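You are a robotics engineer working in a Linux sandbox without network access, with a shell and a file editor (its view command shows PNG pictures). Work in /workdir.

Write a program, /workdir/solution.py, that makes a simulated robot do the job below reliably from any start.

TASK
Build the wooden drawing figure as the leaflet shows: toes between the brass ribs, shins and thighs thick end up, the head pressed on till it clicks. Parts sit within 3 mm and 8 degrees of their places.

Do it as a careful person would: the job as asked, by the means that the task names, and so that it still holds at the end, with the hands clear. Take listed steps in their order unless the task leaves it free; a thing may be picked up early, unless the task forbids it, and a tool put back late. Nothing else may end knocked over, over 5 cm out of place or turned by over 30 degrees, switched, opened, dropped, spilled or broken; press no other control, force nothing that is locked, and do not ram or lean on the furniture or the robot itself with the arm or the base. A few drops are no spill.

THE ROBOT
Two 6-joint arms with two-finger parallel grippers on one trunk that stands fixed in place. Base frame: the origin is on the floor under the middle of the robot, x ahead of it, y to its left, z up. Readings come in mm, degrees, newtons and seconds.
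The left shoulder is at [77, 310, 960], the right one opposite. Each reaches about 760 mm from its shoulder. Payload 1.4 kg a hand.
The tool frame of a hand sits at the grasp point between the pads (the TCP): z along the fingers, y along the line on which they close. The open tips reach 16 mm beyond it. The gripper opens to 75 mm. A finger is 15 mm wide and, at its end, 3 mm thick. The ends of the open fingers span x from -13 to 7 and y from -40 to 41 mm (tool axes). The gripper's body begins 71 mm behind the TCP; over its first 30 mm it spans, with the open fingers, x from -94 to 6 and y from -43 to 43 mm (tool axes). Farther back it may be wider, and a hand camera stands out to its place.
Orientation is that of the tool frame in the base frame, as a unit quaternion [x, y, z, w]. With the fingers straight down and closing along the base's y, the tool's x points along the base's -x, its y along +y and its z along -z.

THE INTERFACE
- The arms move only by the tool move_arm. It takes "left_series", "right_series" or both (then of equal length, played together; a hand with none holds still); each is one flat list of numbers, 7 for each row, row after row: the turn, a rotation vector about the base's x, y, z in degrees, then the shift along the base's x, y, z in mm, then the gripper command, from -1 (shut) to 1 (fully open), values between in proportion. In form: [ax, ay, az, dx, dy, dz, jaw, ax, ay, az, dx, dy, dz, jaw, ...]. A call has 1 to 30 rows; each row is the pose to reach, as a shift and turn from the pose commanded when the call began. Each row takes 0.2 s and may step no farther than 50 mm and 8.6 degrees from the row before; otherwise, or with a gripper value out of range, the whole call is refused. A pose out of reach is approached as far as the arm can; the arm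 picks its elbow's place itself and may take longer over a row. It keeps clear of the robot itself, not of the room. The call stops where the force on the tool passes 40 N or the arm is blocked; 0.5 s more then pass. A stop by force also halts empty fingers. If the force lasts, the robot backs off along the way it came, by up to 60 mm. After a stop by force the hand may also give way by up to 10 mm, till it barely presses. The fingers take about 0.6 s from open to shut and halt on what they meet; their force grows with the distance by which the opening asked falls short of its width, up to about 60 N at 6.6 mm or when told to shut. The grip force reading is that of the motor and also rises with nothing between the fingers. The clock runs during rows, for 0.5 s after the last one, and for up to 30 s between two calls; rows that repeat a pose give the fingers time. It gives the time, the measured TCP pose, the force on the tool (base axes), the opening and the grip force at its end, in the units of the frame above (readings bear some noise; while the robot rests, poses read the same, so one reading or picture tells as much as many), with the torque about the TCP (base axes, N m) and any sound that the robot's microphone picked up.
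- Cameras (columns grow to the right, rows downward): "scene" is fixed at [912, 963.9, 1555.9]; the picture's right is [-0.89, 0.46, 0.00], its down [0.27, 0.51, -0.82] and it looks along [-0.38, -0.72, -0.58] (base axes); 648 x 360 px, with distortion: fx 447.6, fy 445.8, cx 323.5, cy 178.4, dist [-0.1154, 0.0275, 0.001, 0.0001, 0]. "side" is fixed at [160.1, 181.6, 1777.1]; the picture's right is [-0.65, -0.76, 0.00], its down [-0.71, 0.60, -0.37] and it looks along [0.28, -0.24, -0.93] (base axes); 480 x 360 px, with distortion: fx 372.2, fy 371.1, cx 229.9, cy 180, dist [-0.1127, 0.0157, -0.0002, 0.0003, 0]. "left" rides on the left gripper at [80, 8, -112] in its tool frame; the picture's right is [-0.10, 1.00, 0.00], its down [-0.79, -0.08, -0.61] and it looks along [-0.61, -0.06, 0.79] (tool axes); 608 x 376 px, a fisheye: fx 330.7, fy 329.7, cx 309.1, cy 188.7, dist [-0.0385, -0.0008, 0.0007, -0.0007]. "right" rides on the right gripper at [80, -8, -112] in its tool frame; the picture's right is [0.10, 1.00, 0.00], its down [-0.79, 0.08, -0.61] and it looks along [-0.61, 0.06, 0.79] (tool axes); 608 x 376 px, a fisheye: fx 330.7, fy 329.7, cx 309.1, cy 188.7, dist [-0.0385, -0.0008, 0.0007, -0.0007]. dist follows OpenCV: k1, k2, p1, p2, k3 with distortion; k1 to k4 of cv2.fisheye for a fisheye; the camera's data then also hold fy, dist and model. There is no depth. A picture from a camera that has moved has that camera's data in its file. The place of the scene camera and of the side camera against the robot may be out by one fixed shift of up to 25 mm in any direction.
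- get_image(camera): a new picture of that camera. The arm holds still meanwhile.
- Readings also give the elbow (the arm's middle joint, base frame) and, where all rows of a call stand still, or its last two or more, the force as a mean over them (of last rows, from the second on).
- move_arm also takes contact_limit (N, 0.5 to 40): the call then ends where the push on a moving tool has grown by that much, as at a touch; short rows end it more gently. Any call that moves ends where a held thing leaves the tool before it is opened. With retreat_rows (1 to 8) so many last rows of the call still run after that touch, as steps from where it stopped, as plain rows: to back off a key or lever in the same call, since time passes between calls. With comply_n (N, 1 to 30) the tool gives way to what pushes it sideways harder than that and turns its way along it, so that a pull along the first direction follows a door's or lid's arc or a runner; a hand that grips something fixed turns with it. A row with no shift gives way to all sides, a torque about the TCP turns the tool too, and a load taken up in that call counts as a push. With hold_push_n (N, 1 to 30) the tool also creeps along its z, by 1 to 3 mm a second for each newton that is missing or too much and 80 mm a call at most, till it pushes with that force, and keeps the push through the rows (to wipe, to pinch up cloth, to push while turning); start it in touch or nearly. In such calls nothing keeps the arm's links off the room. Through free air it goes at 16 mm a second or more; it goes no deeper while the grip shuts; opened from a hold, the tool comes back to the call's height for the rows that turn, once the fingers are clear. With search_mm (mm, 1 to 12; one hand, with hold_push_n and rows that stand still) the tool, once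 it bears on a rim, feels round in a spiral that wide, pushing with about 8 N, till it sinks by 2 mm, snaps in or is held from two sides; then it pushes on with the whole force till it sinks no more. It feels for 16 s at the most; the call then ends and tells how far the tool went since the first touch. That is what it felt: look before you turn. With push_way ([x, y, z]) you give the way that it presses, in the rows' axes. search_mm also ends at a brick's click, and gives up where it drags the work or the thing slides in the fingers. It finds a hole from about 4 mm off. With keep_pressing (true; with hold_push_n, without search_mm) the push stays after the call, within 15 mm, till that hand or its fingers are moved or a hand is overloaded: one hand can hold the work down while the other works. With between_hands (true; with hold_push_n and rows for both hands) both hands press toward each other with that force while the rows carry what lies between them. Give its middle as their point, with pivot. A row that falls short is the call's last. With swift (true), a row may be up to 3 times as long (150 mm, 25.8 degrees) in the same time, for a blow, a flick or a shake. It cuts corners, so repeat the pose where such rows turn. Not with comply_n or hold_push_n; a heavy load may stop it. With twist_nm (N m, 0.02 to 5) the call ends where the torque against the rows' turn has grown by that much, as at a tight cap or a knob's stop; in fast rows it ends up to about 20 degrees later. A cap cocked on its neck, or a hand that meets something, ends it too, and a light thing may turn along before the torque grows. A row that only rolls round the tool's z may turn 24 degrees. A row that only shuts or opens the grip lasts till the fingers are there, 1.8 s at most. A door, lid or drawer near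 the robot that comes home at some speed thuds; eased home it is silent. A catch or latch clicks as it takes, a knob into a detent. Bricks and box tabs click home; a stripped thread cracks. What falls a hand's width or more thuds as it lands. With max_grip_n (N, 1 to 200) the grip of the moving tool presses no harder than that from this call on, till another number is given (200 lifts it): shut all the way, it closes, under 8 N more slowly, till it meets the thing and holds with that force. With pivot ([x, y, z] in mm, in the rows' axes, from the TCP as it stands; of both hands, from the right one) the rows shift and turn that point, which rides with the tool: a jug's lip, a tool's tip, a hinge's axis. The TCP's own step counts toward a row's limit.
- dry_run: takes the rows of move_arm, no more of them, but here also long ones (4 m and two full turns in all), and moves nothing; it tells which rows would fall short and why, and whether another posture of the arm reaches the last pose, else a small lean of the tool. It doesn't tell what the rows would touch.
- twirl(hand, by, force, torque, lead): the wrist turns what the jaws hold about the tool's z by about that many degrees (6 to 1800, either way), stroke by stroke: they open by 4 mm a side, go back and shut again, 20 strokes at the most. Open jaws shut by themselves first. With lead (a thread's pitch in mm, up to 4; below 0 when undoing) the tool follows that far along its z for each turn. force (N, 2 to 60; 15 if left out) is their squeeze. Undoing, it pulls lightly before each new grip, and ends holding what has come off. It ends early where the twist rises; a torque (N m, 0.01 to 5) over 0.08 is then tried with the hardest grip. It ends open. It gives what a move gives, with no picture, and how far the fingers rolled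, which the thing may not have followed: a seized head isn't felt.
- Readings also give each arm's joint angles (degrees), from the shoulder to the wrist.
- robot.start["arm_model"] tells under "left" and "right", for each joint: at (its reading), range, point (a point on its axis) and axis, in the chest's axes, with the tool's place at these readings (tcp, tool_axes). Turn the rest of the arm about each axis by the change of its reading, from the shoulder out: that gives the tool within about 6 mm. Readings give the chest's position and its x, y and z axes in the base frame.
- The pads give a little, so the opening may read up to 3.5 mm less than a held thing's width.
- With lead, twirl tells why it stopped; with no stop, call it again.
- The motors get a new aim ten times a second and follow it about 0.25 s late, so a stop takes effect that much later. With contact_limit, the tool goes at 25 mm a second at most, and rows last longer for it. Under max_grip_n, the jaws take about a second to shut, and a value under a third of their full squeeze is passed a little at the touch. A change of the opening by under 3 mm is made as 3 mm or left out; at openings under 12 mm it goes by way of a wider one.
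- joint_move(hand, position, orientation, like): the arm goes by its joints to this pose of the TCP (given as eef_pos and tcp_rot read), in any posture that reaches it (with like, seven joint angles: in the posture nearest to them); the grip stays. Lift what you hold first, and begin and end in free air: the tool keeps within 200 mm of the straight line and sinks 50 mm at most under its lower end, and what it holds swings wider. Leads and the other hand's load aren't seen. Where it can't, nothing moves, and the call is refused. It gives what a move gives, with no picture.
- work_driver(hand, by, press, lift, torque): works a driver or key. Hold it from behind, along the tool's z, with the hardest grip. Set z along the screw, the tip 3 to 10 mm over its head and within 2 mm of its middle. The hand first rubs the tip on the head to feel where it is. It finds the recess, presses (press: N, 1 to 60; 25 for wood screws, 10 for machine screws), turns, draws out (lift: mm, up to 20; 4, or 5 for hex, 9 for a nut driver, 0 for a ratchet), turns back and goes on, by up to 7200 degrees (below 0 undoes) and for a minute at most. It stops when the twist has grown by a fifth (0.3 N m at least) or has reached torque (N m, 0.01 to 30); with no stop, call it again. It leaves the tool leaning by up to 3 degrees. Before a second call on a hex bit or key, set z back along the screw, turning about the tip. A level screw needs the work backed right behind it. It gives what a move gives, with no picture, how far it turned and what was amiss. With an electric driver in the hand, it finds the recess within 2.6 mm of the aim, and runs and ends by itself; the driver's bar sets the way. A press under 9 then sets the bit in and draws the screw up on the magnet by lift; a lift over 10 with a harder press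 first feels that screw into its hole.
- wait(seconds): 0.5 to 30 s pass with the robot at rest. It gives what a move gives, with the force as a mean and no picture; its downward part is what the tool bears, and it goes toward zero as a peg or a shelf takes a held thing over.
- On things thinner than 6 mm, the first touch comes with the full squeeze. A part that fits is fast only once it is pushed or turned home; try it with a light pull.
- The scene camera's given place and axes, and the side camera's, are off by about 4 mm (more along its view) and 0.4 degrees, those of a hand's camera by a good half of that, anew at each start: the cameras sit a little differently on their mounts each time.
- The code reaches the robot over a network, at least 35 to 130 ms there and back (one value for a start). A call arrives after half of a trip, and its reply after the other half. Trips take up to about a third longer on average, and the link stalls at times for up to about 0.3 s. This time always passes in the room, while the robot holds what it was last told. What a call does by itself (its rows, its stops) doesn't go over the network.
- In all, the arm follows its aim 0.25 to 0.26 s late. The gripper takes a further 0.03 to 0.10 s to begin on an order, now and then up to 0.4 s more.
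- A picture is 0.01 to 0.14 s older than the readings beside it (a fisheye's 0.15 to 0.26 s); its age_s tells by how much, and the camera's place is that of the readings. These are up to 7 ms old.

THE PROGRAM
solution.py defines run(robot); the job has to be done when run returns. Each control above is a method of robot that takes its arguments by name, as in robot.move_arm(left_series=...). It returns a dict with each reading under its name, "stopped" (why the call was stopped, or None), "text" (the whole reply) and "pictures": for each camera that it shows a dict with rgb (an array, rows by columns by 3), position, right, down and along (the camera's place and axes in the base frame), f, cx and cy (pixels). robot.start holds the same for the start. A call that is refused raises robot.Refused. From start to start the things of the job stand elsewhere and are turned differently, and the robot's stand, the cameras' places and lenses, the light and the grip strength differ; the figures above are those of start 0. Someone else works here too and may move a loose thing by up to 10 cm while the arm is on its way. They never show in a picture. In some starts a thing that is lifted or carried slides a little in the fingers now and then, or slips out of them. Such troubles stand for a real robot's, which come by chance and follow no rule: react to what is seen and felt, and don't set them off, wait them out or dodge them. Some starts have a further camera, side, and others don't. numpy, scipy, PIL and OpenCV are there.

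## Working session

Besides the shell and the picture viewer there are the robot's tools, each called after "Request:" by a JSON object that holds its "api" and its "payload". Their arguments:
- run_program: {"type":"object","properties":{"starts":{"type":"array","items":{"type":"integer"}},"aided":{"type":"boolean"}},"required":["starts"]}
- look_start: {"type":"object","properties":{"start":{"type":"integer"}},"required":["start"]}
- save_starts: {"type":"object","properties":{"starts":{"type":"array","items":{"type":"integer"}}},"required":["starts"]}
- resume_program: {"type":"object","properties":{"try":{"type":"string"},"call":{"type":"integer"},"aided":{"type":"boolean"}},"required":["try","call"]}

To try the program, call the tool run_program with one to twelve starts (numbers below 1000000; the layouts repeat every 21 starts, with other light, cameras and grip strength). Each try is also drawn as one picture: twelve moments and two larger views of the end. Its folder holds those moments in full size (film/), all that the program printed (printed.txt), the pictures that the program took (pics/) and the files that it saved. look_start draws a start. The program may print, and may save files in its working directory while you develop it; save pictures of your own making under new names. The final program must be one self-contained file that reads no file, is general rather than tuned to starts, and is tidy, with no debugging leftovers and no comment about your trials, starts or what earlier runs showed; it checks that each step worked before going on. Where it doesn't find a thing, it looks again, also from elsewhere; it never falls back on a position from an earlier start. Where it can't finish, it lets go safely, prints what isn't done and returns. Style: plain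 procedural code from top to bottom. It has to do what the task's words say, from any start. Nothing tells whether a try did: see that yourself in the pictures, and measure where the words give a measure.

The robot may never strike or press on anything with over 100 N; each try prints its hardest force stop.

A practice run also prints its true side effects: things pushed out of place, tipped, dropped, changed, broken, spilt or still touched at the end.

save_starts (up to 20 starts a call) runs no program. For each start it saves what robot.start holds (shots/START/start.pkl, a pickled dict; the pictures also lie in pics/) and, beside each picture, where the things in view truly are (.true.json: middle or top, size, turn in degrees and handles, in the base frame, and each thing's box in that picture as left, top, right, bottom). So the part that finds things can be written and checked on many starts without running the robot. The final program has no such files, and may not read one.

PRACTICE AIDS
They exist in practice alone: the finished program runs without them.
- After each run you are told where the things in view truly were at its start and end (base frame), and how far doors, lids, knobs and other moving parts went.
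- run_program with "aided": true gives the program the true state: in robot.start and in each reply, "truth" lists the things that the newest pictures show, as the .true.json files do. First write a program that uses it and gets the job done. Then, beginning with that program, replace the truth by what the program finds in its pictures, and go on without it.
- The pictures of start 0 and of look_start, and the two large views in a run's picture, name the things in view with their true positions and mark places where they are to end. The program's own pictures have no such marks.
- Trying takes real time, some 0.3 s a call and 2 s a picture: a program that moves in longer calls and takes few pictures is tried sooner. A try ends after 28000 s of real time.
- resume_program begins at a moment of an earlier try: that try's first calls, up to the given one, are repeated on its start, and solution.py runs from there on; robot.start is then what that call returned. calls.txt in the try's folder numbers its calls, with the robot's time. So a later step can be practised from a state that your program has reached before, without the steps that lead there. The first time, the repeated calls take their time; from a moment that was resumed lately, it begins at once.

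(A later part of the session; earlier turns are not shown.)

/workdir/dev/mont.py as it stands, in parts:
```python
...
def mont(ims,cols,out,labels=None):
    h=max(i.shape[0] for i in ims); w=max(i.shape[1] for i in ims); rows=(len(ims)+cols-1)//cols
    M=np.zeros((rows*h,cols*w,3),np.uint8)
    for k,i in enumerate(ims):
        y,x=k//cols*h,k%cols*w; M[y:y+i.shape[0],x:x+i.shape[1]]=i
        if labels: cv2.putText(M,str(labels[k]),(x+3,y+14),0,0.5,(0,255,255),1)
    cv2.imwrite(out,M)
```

View /workdir/pics/a.png

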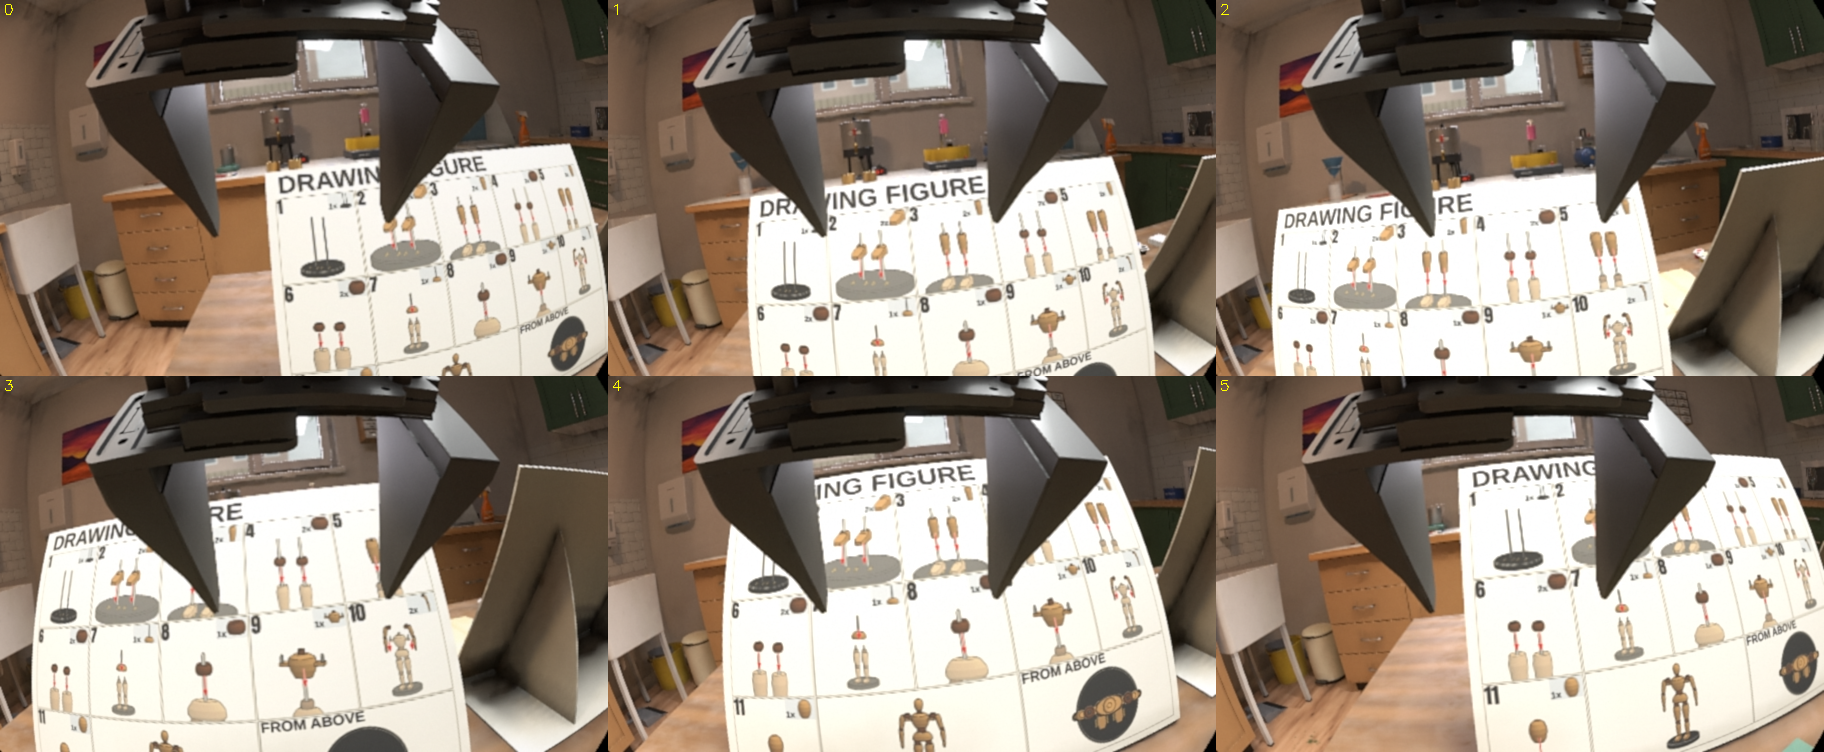

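View /workdir/pics/b.png

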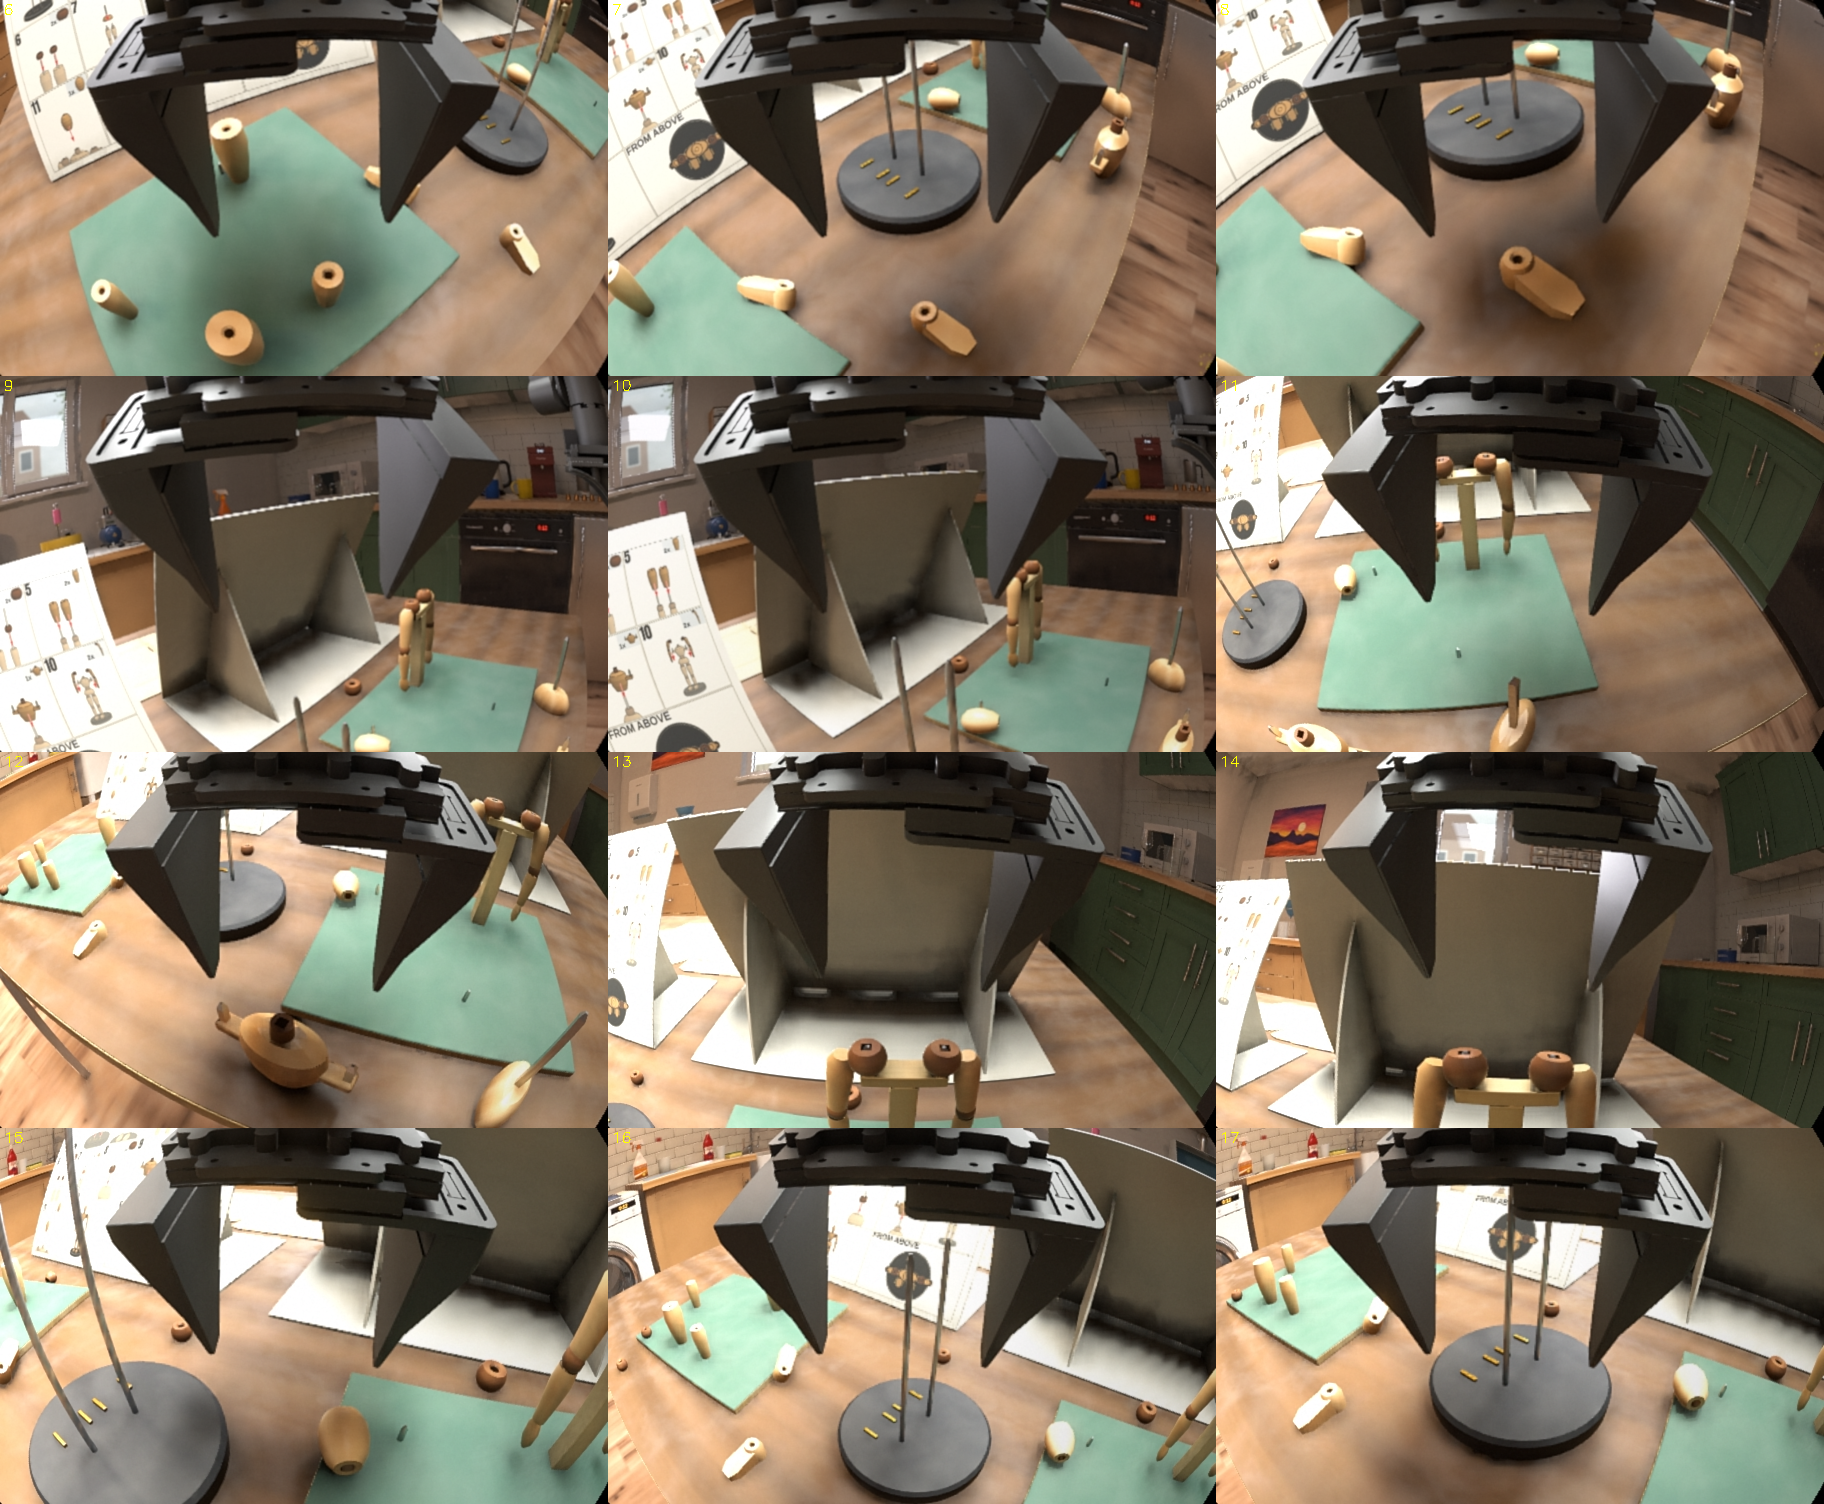

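```bash
cd /workdir; cat > dev/cam.py <<'E'
import numpy as np
from scipy.spatial.transform import Rotation as Rot
def campose(p): return np.array(p['position'],float), Rot.from_matrix(np.array([p['right'],p['down'],p['along']]).T).as_matrix()
def proj(p,X,c=None,R=None):
    if c is None: c,R=campose(p)
    Y=(np.asarray(X,float)-c)@R; d=p['dist']
    if p['model']=='fisheye':
        r=np.hypot(Y[...,0],Y[...,1])+1e-9; t=np.arctan2(r,Y[...,2]); t2=t*t
        s=t*(1+t2*(d[0]+t2*(d[1]+t2*(d[2]+t2*d[3]))))/r; x,y=Y[...,0]*s,Y[...,1]*s
    else:
        a,b=Y[...,0]/Y[...,2],Y[...,1]/Y[...,2]; r2=a*a+b*b; k=1+r2*(d[0]+r2*(d[1]+r2*d[4]))
        x=a*k+2*d[2]*a*b+d[3]*(r2+2*a*a); y=b*k+d[2]*(r2+2*b*b)+2*d[3]*a*b
    return np.stack([p['f']*x+p['cx'],p['fy']*y+p['cy']],-1)
def rays(p,uv):
    uv=np.asarray(uv,float); x=(uv[...,0]-p['cx'])/p['f']; y=(uv[...,1]-p['cy'])/p['fy']; d=p['dist']
    r=np.hypot(x,y)+1e-9; t=r.copy()
    for _ in range(8):
        t2=t*t
        t=r/(1+t2*(d[0]+t2*(d[1]+t2*(d[2]+t2*d[3])))) if p['model']=='fisheye' else r/(1+t2*(d[0]+t2*(d[1]+t2*d[4])))
    if p['model']!='fisheye': t=np.arctan(t)
    return np.stack([x/r*np.sin(t),y/r*np.sin(t),np.cos(t)],-1)
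E
cat > dev/t2.py <<'E'
import pickle,sys; sys.path.insert(0,'dev')
from cam import *; from kin import *
from scipy.optimize import least_squares
np.set_printoptions(precision=2,suppress=True,linewidth=200)
L=pickle.load(open('runs/005_start0/log.pkl','rb'))
first=True
for e in L:
    if e[0]!='pic': continue
    p=e[2]['pictures'][e[1]]; T=e[2]['truth']
    if first: print(str(T)[:1500]); first=False
    c,R=campose(p); h=e[1]; r=e[3]; Rt=Rot.from_quat(r[h+'_tcp_rot']).as_matrix()
    print(h,'cam in tool',Rt.T@(c-r[h+'_eef_pos']),(Rt.T@R)[:,2])
E
python3 dev/t2.py; ls runs/005_start0/pics | head
```

```text
[{'name': 'figure stand', 'centre': [477.0, -92.0, 817.0], 'size': [130.0, 130.0, 175.0], 'yaw': 173.0, 'tilt': 0, 'foot_top_z': [730.0, 905.0]}, {'name': 'wooden foot', 'centre': [366.0, 7.0, 738.0], 'size': [18.0, 45.0, 16.0], 'yaw': -91.0, 'tilt': 0, 'foot_top_z': [730.0, 746.0]}, {'name': 'wooden foot', 'centre': [474.0, 65.0, 745.0], 'size': [18.0, 45.0, 16.0], 'yaw': 129.0, 'tilt': 33, 'foot_top_z': [728.0, 761.0]}, {'name': 'wooden shin', 'centre': [419.0, 159.0, 759.0], 'size': [17.0, 17.0, 41.0], 'yaw': -81.0, 'tilt': 0, 'foot_top_z': [739.0, 780.0]}, {'name': 'wooden shin', 'centre': [470.0, 288.0, 759.0], 'size': [17.0, 17.0, 41.0], 'yaw': -81.0, 'tilt': 0, 'foot_top_z': [739.0, 780.0]}, {'name': 'small joint ball', 'centre': [588.0, -62.0, 736.0], 'size': [18.0, 18.0, 13.0], 'yaw': 114.0, 'tilt': 0, 'foot_top_z': [730.0, 743.0]}, {'name': 'small joint ball', 'centre': [315.0, 256.0, 736.0], 'size': [18.0, 18.0, 13.0], 'yaw': -68.0, 'tilt': 0, 'foot_top_z': [730.0, 743.0]}, {'name': 'wooden thigh', 'centre': [545.0, 168.0, 766.0], 'size': [26.0, 26.0, 54.0], 'yaw': 40.0, 'tilt': 0, 'foot_top_z': [739.0, 793.0]}, {'name': 'wooden thigh', 'centre': [410.0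, 218.0, 766.0], 'size': [26.0, 26.0, 54.0], 'yaw': -81.0, 'tilt': 0, 'foot_top_z': [739.0, 793.0]}, {'name': 'small joint ball', 'centre': [608.0, 188.0, 739.0], 'size': [18.0, 18.0, 13.0], 'yaw': 90.0, 'tilt': 80, 'foot_top_z': [726.0, 752.0]}, {'name': 'small joint ball', 'centre': [374.0, 282.0, 745.0], 'size': [
left cam in tool [  79.33    7.36 -112.4 ] [-0.61 -0.06  0.79]
left cam in tool [  79.62    6.96 -112.08] [-0.61 -0.06  0.79]
left cam in tool [  79.52    7.45 -112.52] [-0.61 -0.06  0.79]
left cam in tool [  79.24    7.32 -112.56] [-0.61 -0.06  0.79]
left cam in tool [  79.45    7.38 -112.29] [-0.61 -0.06  0.79]
left cam in tool [  79.36    7.61 -112.24] [-0.61 -0.06  0.79]
left cam in tool [  79.06    7.18 -112.32] [-0.61 -0.06  0.79]
left cam in tool [  79.36    7.24 -112.34] [-0.61 -0.06  0.79]
left cam in tool [  79.13    7.23 -112.22] [-0.61 -0.06  0.79]
left cam in tool [  79.16    7.18 -112.43] [-0.61 -0.06  0.79]
left cam in tool [  79.4     7.36 -112.05] [-0.61 -0.06  0.79]
right cam in tool [  80.41   -6.9  -111.73] [-0.61  0.06  0.79]
right cam in tool [  80.06   -6.72 -111.55] [-0.61  0.06  0.79]
right cam in tool [  80.46   -7.12 -111.52] [-0.61  0.06  0.79]
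right cam in tool [  80.13   -6.8  -112.11] [-0.61  0.06  0.79]
right cam in tool [  80.13   -6.71 -111.69] [-0.61  0.06  0.79]
right cam in tool [  79.73   -7.25 -111.36] [-0.61  0.06  0.79]
right cam in tool [  79.61   -6.46 -111.52] [-0.61  0.06  0.79]
000_left.json
000_left.png
000_right.json
000_right.png
000_scene.json
000_scene.png
000_side.json
000_side.png
003_left.json
003_left.png
```

```bash
cd /workdir; cat > dev/t3.py <<'E'
import pickle,sys; sys.path.insert(0,'dev'); sys.path.insert(0,'.')
from cam import *; from mont import *; from tab import truth
def top(p,z=740,x0=220,x1=800,y0=-600,y1=680,s=1.4):
    xs=np.arange(x1,x0,-s); ys=np.arange(y1,y0,-s); X,Y=np.meshgrid(xs,ys,indexing='ij')
    uv=proj(p,np.stack([X,Y,0*X+z],-1)).astype(np.float32)
    return cv2.remap(p['rgb'][...,::-1],uv[...,0],uv[...,1],cv2.INTER_CUBIC)
if __name__=='__main__':
  for k,rng in enumerate([range(0,8),range(8,16),range(16,21)]):
    ims=[];lab=[]
    for s in rng:
        best=None
        for ss in (s,s+21):
            if ss>39: continue
            d=pickle.load(open(f'shots/{ss}/start.pkl','rb'))
            for c in('scene','side'):
                p=d['pictures'].get(c)
                if p is None: continue
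                v=np.array([450,-200,730])-p['position']; sc=p['f']/np.linalg.norm(v)*(abs(v[2])/np.linalg.norm(v))
                if best is None or sc>best[0]: best=(sc,p,ss,c)
        ims.append(top(best[1])); lab.append(f'{best[2]} {best[3]}')
    mont(ims,2,f'pics/top{k}.png',lab)
  for s in range(40):
    d=pickle.load(open(f'shots/{s}/start.pkl','rb'))
    print(s,[(c,np.round(p['position']).tolist(),p['rgb'].shape[:2],p['f']) for c,p in d['pictures'].items() if c in('scene','side')],d['pictures']['left']['rgb'].shape[:2],d['pictures']['left']['f'],d['pictures']['left']['model'],d['pictures']['right']['f'],d['chest position'])
E
python3 dev/t3.py
```

```text
0 [('scene', [912.0, 964.0, 1556.0], (360, 648), 447.6), ('side', [160.0, 182.0, 1777.0], (360, 480), 372.2)] (376, 608) 330.7 fisheye 330.7 [-0.0, -0.0, 960.0]
1 [('scene', [806.0, -486.0, 1624.0], (360, 648), 386.6), ('side', [20.0, 843.0, 1300.0], (360, 480), 418.7)] (376, 608) 330.7 fisheye 330.7 [-0.1, -0.1, 960.0]
2 [('scene', [1206.0, 642.0, 1645.0], (360, 648), 447.6), ('side', [225.0, 608.0, 1544.0], (360, 480), 409.5)] (376, 608) 330.7 fisheye 330.7 [0.2, 0.1, 960.0]
3 [('scene', [168.0, 754.0, 1374.0], (360, 648), 427.9), ('side', [746.0, 678.0, 1373.0], (360, 480), 349.5)] (376, 608) 330.7 fisheye 330.7 [-0.0, -0.0, 959.9]
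4 [('scene', [765.0, 558.0, 1434.0], (360, 648), 384.6), ('side', [148.0, 260.0, 1735.0], (360, 480), 427.3)] (376, 608) 330.7 fisheye 330.7 [-0.0, -0.0, 960.0]
5 [('scene', [930.0, 210.0, 1602.0], (360, 648), 377.4), ('side', [74.0, 709.0, 1921.0], (360, 480), 446.5)] (376, 608) 330.7 fisheye 330.7 [-0.0, -0.0, 960.0]
6 [('scene', [566.0, 592.0, 1556.0], (360, 648), 353.5), ('side', [128.0, -239.0, 1773.0], (360, 480), 367.9)] (376, 608) 330.7 fisheye 330.7 [0.2, -0.1, 960.0]
7 [('scene', [107.0, 36.0, 1787.0], (360, 648), 423.2), ('side', [879.0, 415.0, 1588.0], (360, 480), 341.9)] (376, 608) 330.7 fisheye 330.7 [0.1, 0.2, 960.0]
8 [('scene', [321.0, 617.0, 1450.0], (360, 648), 387.2), ('side', [748.0, -710.0, 1450.0], (360, 480), 408.4)] (376, 608) 330.7 fisheye 330.7 [0.1, -0.0, 960.1]
9 [('scene', [865.0, 298.0, 1594.0], (360, 648), 369.2), ('side', [-322.0, 800.0, 2176.0], (360, 480), 446.5)] (376, 608) 330.7 fisheye 330.7 [-0.1, 0.0, 960.0]
10 [('scene', [926.0, -180.0, 1641.0], (360, 648), 447.6), ('side', [129.0, 471.0, 1641.0], (360, 480), 380.3)] (376, 608) 330.7 fisheye 330.7 [0.0, 0.1, 960.2]
11 [('scene', [490.0, 613.0, 1549.0], (360, 648), 337.5), ('side', [89.0, 824.0, 1143.0], (360, 480), 392.9)] (376, 608) 330.7 fisheye 330.7 [0.1, 0.1, 960.0]
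12 [('scene', [414.0, -1012.0, 1768.0], (360, 648), 442.9), ('side', [158.0, 622.0, 1536.0], (360, 480), 365.8)] (376, 608) 330.7 fisheye 330.7 [0.0, 0.1, 960.0]
13 [('scene', [798.0, -555.0, 1511.0], (360, 648), 369.7), ('side', [356.0, 749.0, 1598.0], (360, 480), 341.5)] (376, 608) 330.7 fisheye 330.7 [-0.1, 0.1, 959.9]
14 [('scene', [191.0, 825.0, 1378.0], (360, 648), 390.9), ('side', [-90.0, 656.0, 1961.0], (360, 480), 446.5)] (376, 608) 330.7 fisheye 330.7 [0.0, -0.1, 960.2]
15 [('scene', [719.0, 556.0, 1555.0], (360, 648), 354.0), ('side', [142.0, 667.0, 1920.0], (360, 480), 446.5)] (376, 608) 330.7 fisheye 330.7 [0.1, -0.1, 960.0]
16 [('scene', [1061.0, 816.0, 1591.0], (360, 648), 447.6), ('side', [284.0, 775.0, 1407.0], (360, 480), 394.6)] (376, 608) 330.7 fisheye 330.7 [-0.0, -0.0, 960.2]
17 [('scene', [-36.0, 703.0, 1470.0], (360, 648), 447.6), ('side', [1014.0, 375.0, 1513.0], (360, 480), 382.4)] (376, 608) 330.7 fisheye 330.7 [0.2, -0.0, 960.0]
18 [('scene', [335.0, 998.0, 1422.0], (360, 648), 355.5), ('side', [45.0, 827.0, 2021.0], (360, 480), 446.5)] (376, 608) 330.7 fisheye 330.7 [-0.1, -0.1, 960.0]
19 [('scene', [215.0, 865.0, 1358.0], (360, 648), 399.6), ('side', [425.0, -576.0, 1593.0], (360, 480), 323.0)] (376, 608) 330.7 fisheye 330.7 [-0.0, 0.1, 960.1]
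20 [('scene', [234.0, 774.0, 1396.0], (360, 648), 425.3), ('side', [519.0, -695.0, 1510.0], (360, 480), 365.6)] (376, 608) 330.7 fisheye 330.7 [0.0, -0.1, 960.1]
21 [('scene', [318.0, 633.0, 1459.0], (360, 648), 372.3), ('side', [871.0, 559.0, 1879.0], (360, 480), 446.5)] (376, 608) 330.7 fisheye 330.7 [-0.1, -0.2, 959.9]
22 [('scene', [771.0, -472.0, 1654.0], (360, 648), 380.6), ('side', [32.0, 880.0, 1221.0], (360, 480), 446.5)] (376, 608) 330.7 fisheye 330.7 [0.2, -0.0, 959.9]
23 [('scene', [335.0, 579.0, 1594.0], (360, 648), 406.9), ('side', [938.0, -403.0, 1556.0], (360, 480), 382.3)] (376, 608) 330.7 fisheye 330.7 [0.0, 0.2, 960.0]
24 [('scene', [303.0, 777.0, 1372.0], (360, 648), 394.9), ('side', [713.0, -673.0, 1372.0], (360, 480), 409.8)] (376, 608) 330.7 fisheye 330.7 [0.1, 0.2, 960.0]
25 [('scene', [768.0, -571.0, 1401.0], (360, 648), 413.9), ('side', [80.0, 171.0, 1740.0], (360, 480), 445.1)] (376, 608) 330.7 fisheye 330.7 [-0.1, 0.0, 960.0]
26 [('scene', [901.0, -201.0, 1637.0], (360, 648), 421.4), ('side', [314.0, 739.0, 1445.0], (360, 480), 445.6)] (376, 608) 330.7 fisheye 330.7 [-0.1, 0.1, 960.0]
27 [('scene', [135.0, 441.0, 1655.0], (360, 648), 447.6), ('side', [931.0, 8.0, 1654.0], (360, 480), 400.7)] (376, 608) 330.7 fisheye 330.7 [0.0, 0.0, 959.9]
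28 [('scene', [247.0, 145.0, 1811.0], (360, 648), 369.4), ('side', [4.0, -401.0, 1649.0], (360, 480), 344.5)] (376, 608) 330.7 fisheye 330.7 [-0.0, 0.0, 960.1]
29 [('scene', [594.0, -1012.0, 1631.0], (360, 648), 447.6), ('side', [90.0, 123.0, 1716.0], (360, 480), 414.1)] (376, 608) 330.7 fisheye 330.7 [-0.0, -0.0, 960.1]
30 [('scene', [912.0, -308.0, 1632.0], (360, 648), 403.2), ('side', [137.0, -200.0, 1818.0], (360, 480), 441.6)] (376, 608) 330.7 fisheye 330.7 [0.1, 0.0, 959.9]
31 [('scene', [342.0, 608.0, 1580.0], (360, 648), 394.8), ('side', [-113.0, 1096.0, 1239.0], (360, 480), 446.5)] (376, 608) 330.7 fisheye 330.7 [-0.1, -0.0, 960.1]
32 [('scene', [951.0, 425.0, 1415.0], (360, 648), 361.8), ('side', [118.0, 711.0, 1416.0], (360, 480), 407.8)] (376, 608) 330.7 fisheye 330.7 [0.0, -0.2, 959.9]
33 [('scene', [307.0, 695.0, 1497.0], (360, 648), 367.5), ('side', [1144.0, -564.0, 1851.0], (360, 480), 446.5)] (376, 608) 330.7 fisheye 330.7 [-0.1, -0.0, 960.0]
34 [('scene', [1035.0, 132.0, 1650.0], (360, 648), 447.6), ('side', [389.0, 751.0, 1599.0], (360, 480), 333.1)] (376, 608) 330.7 fisheye 330.7 [0.0, 0.2, 960.0]
35 [('scene', [32.0, 728.0, 1958.0], (360, 648), 447.6), ('side', [753.0, 1021.0, 1638.0], (360, 480), 446.5)] (376, 608) 330.7 fisheye 330.7 [-0.0, 0.0, 960.1]
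36 [('scene', [920.0, 294.0, 1644.0], (360, 648), 346.9), ('side', [218.0, 698.0, 1917.0], (360, 480), 446.5)] (376, 608) 330.7 fisheye 330.7 [0.1, 0.1, 960.0]
37 [('scene', [877.0, 508.0, 1474.0], (360, 648), 351.5), ('side', [19.0, 44.0, 2140.0], (360, 480), 446.5)] (376, 608) 330.7 fisheye 330.7 [0.0, 0.0, 960.1]
38 [('scene', [934.0, 50.0, 1684.0], (360, 648), 447.6), ('side', [-15.0, 200.0, 2168.0], (360, 480), 446.5)] (376, 608) 330.7 fisheye 330.7 [-0.0, -0.1, 960.1]
39 [('scene', [17.0, -353.0, 1713.0], (360, 648), 422.9), ('side', [706.0, -431.0, 1711.0], (360, 480), 377.3)] (376, 608) 330.7 fisheye 330.7 [-0.1, -0.1, 960.1]
```

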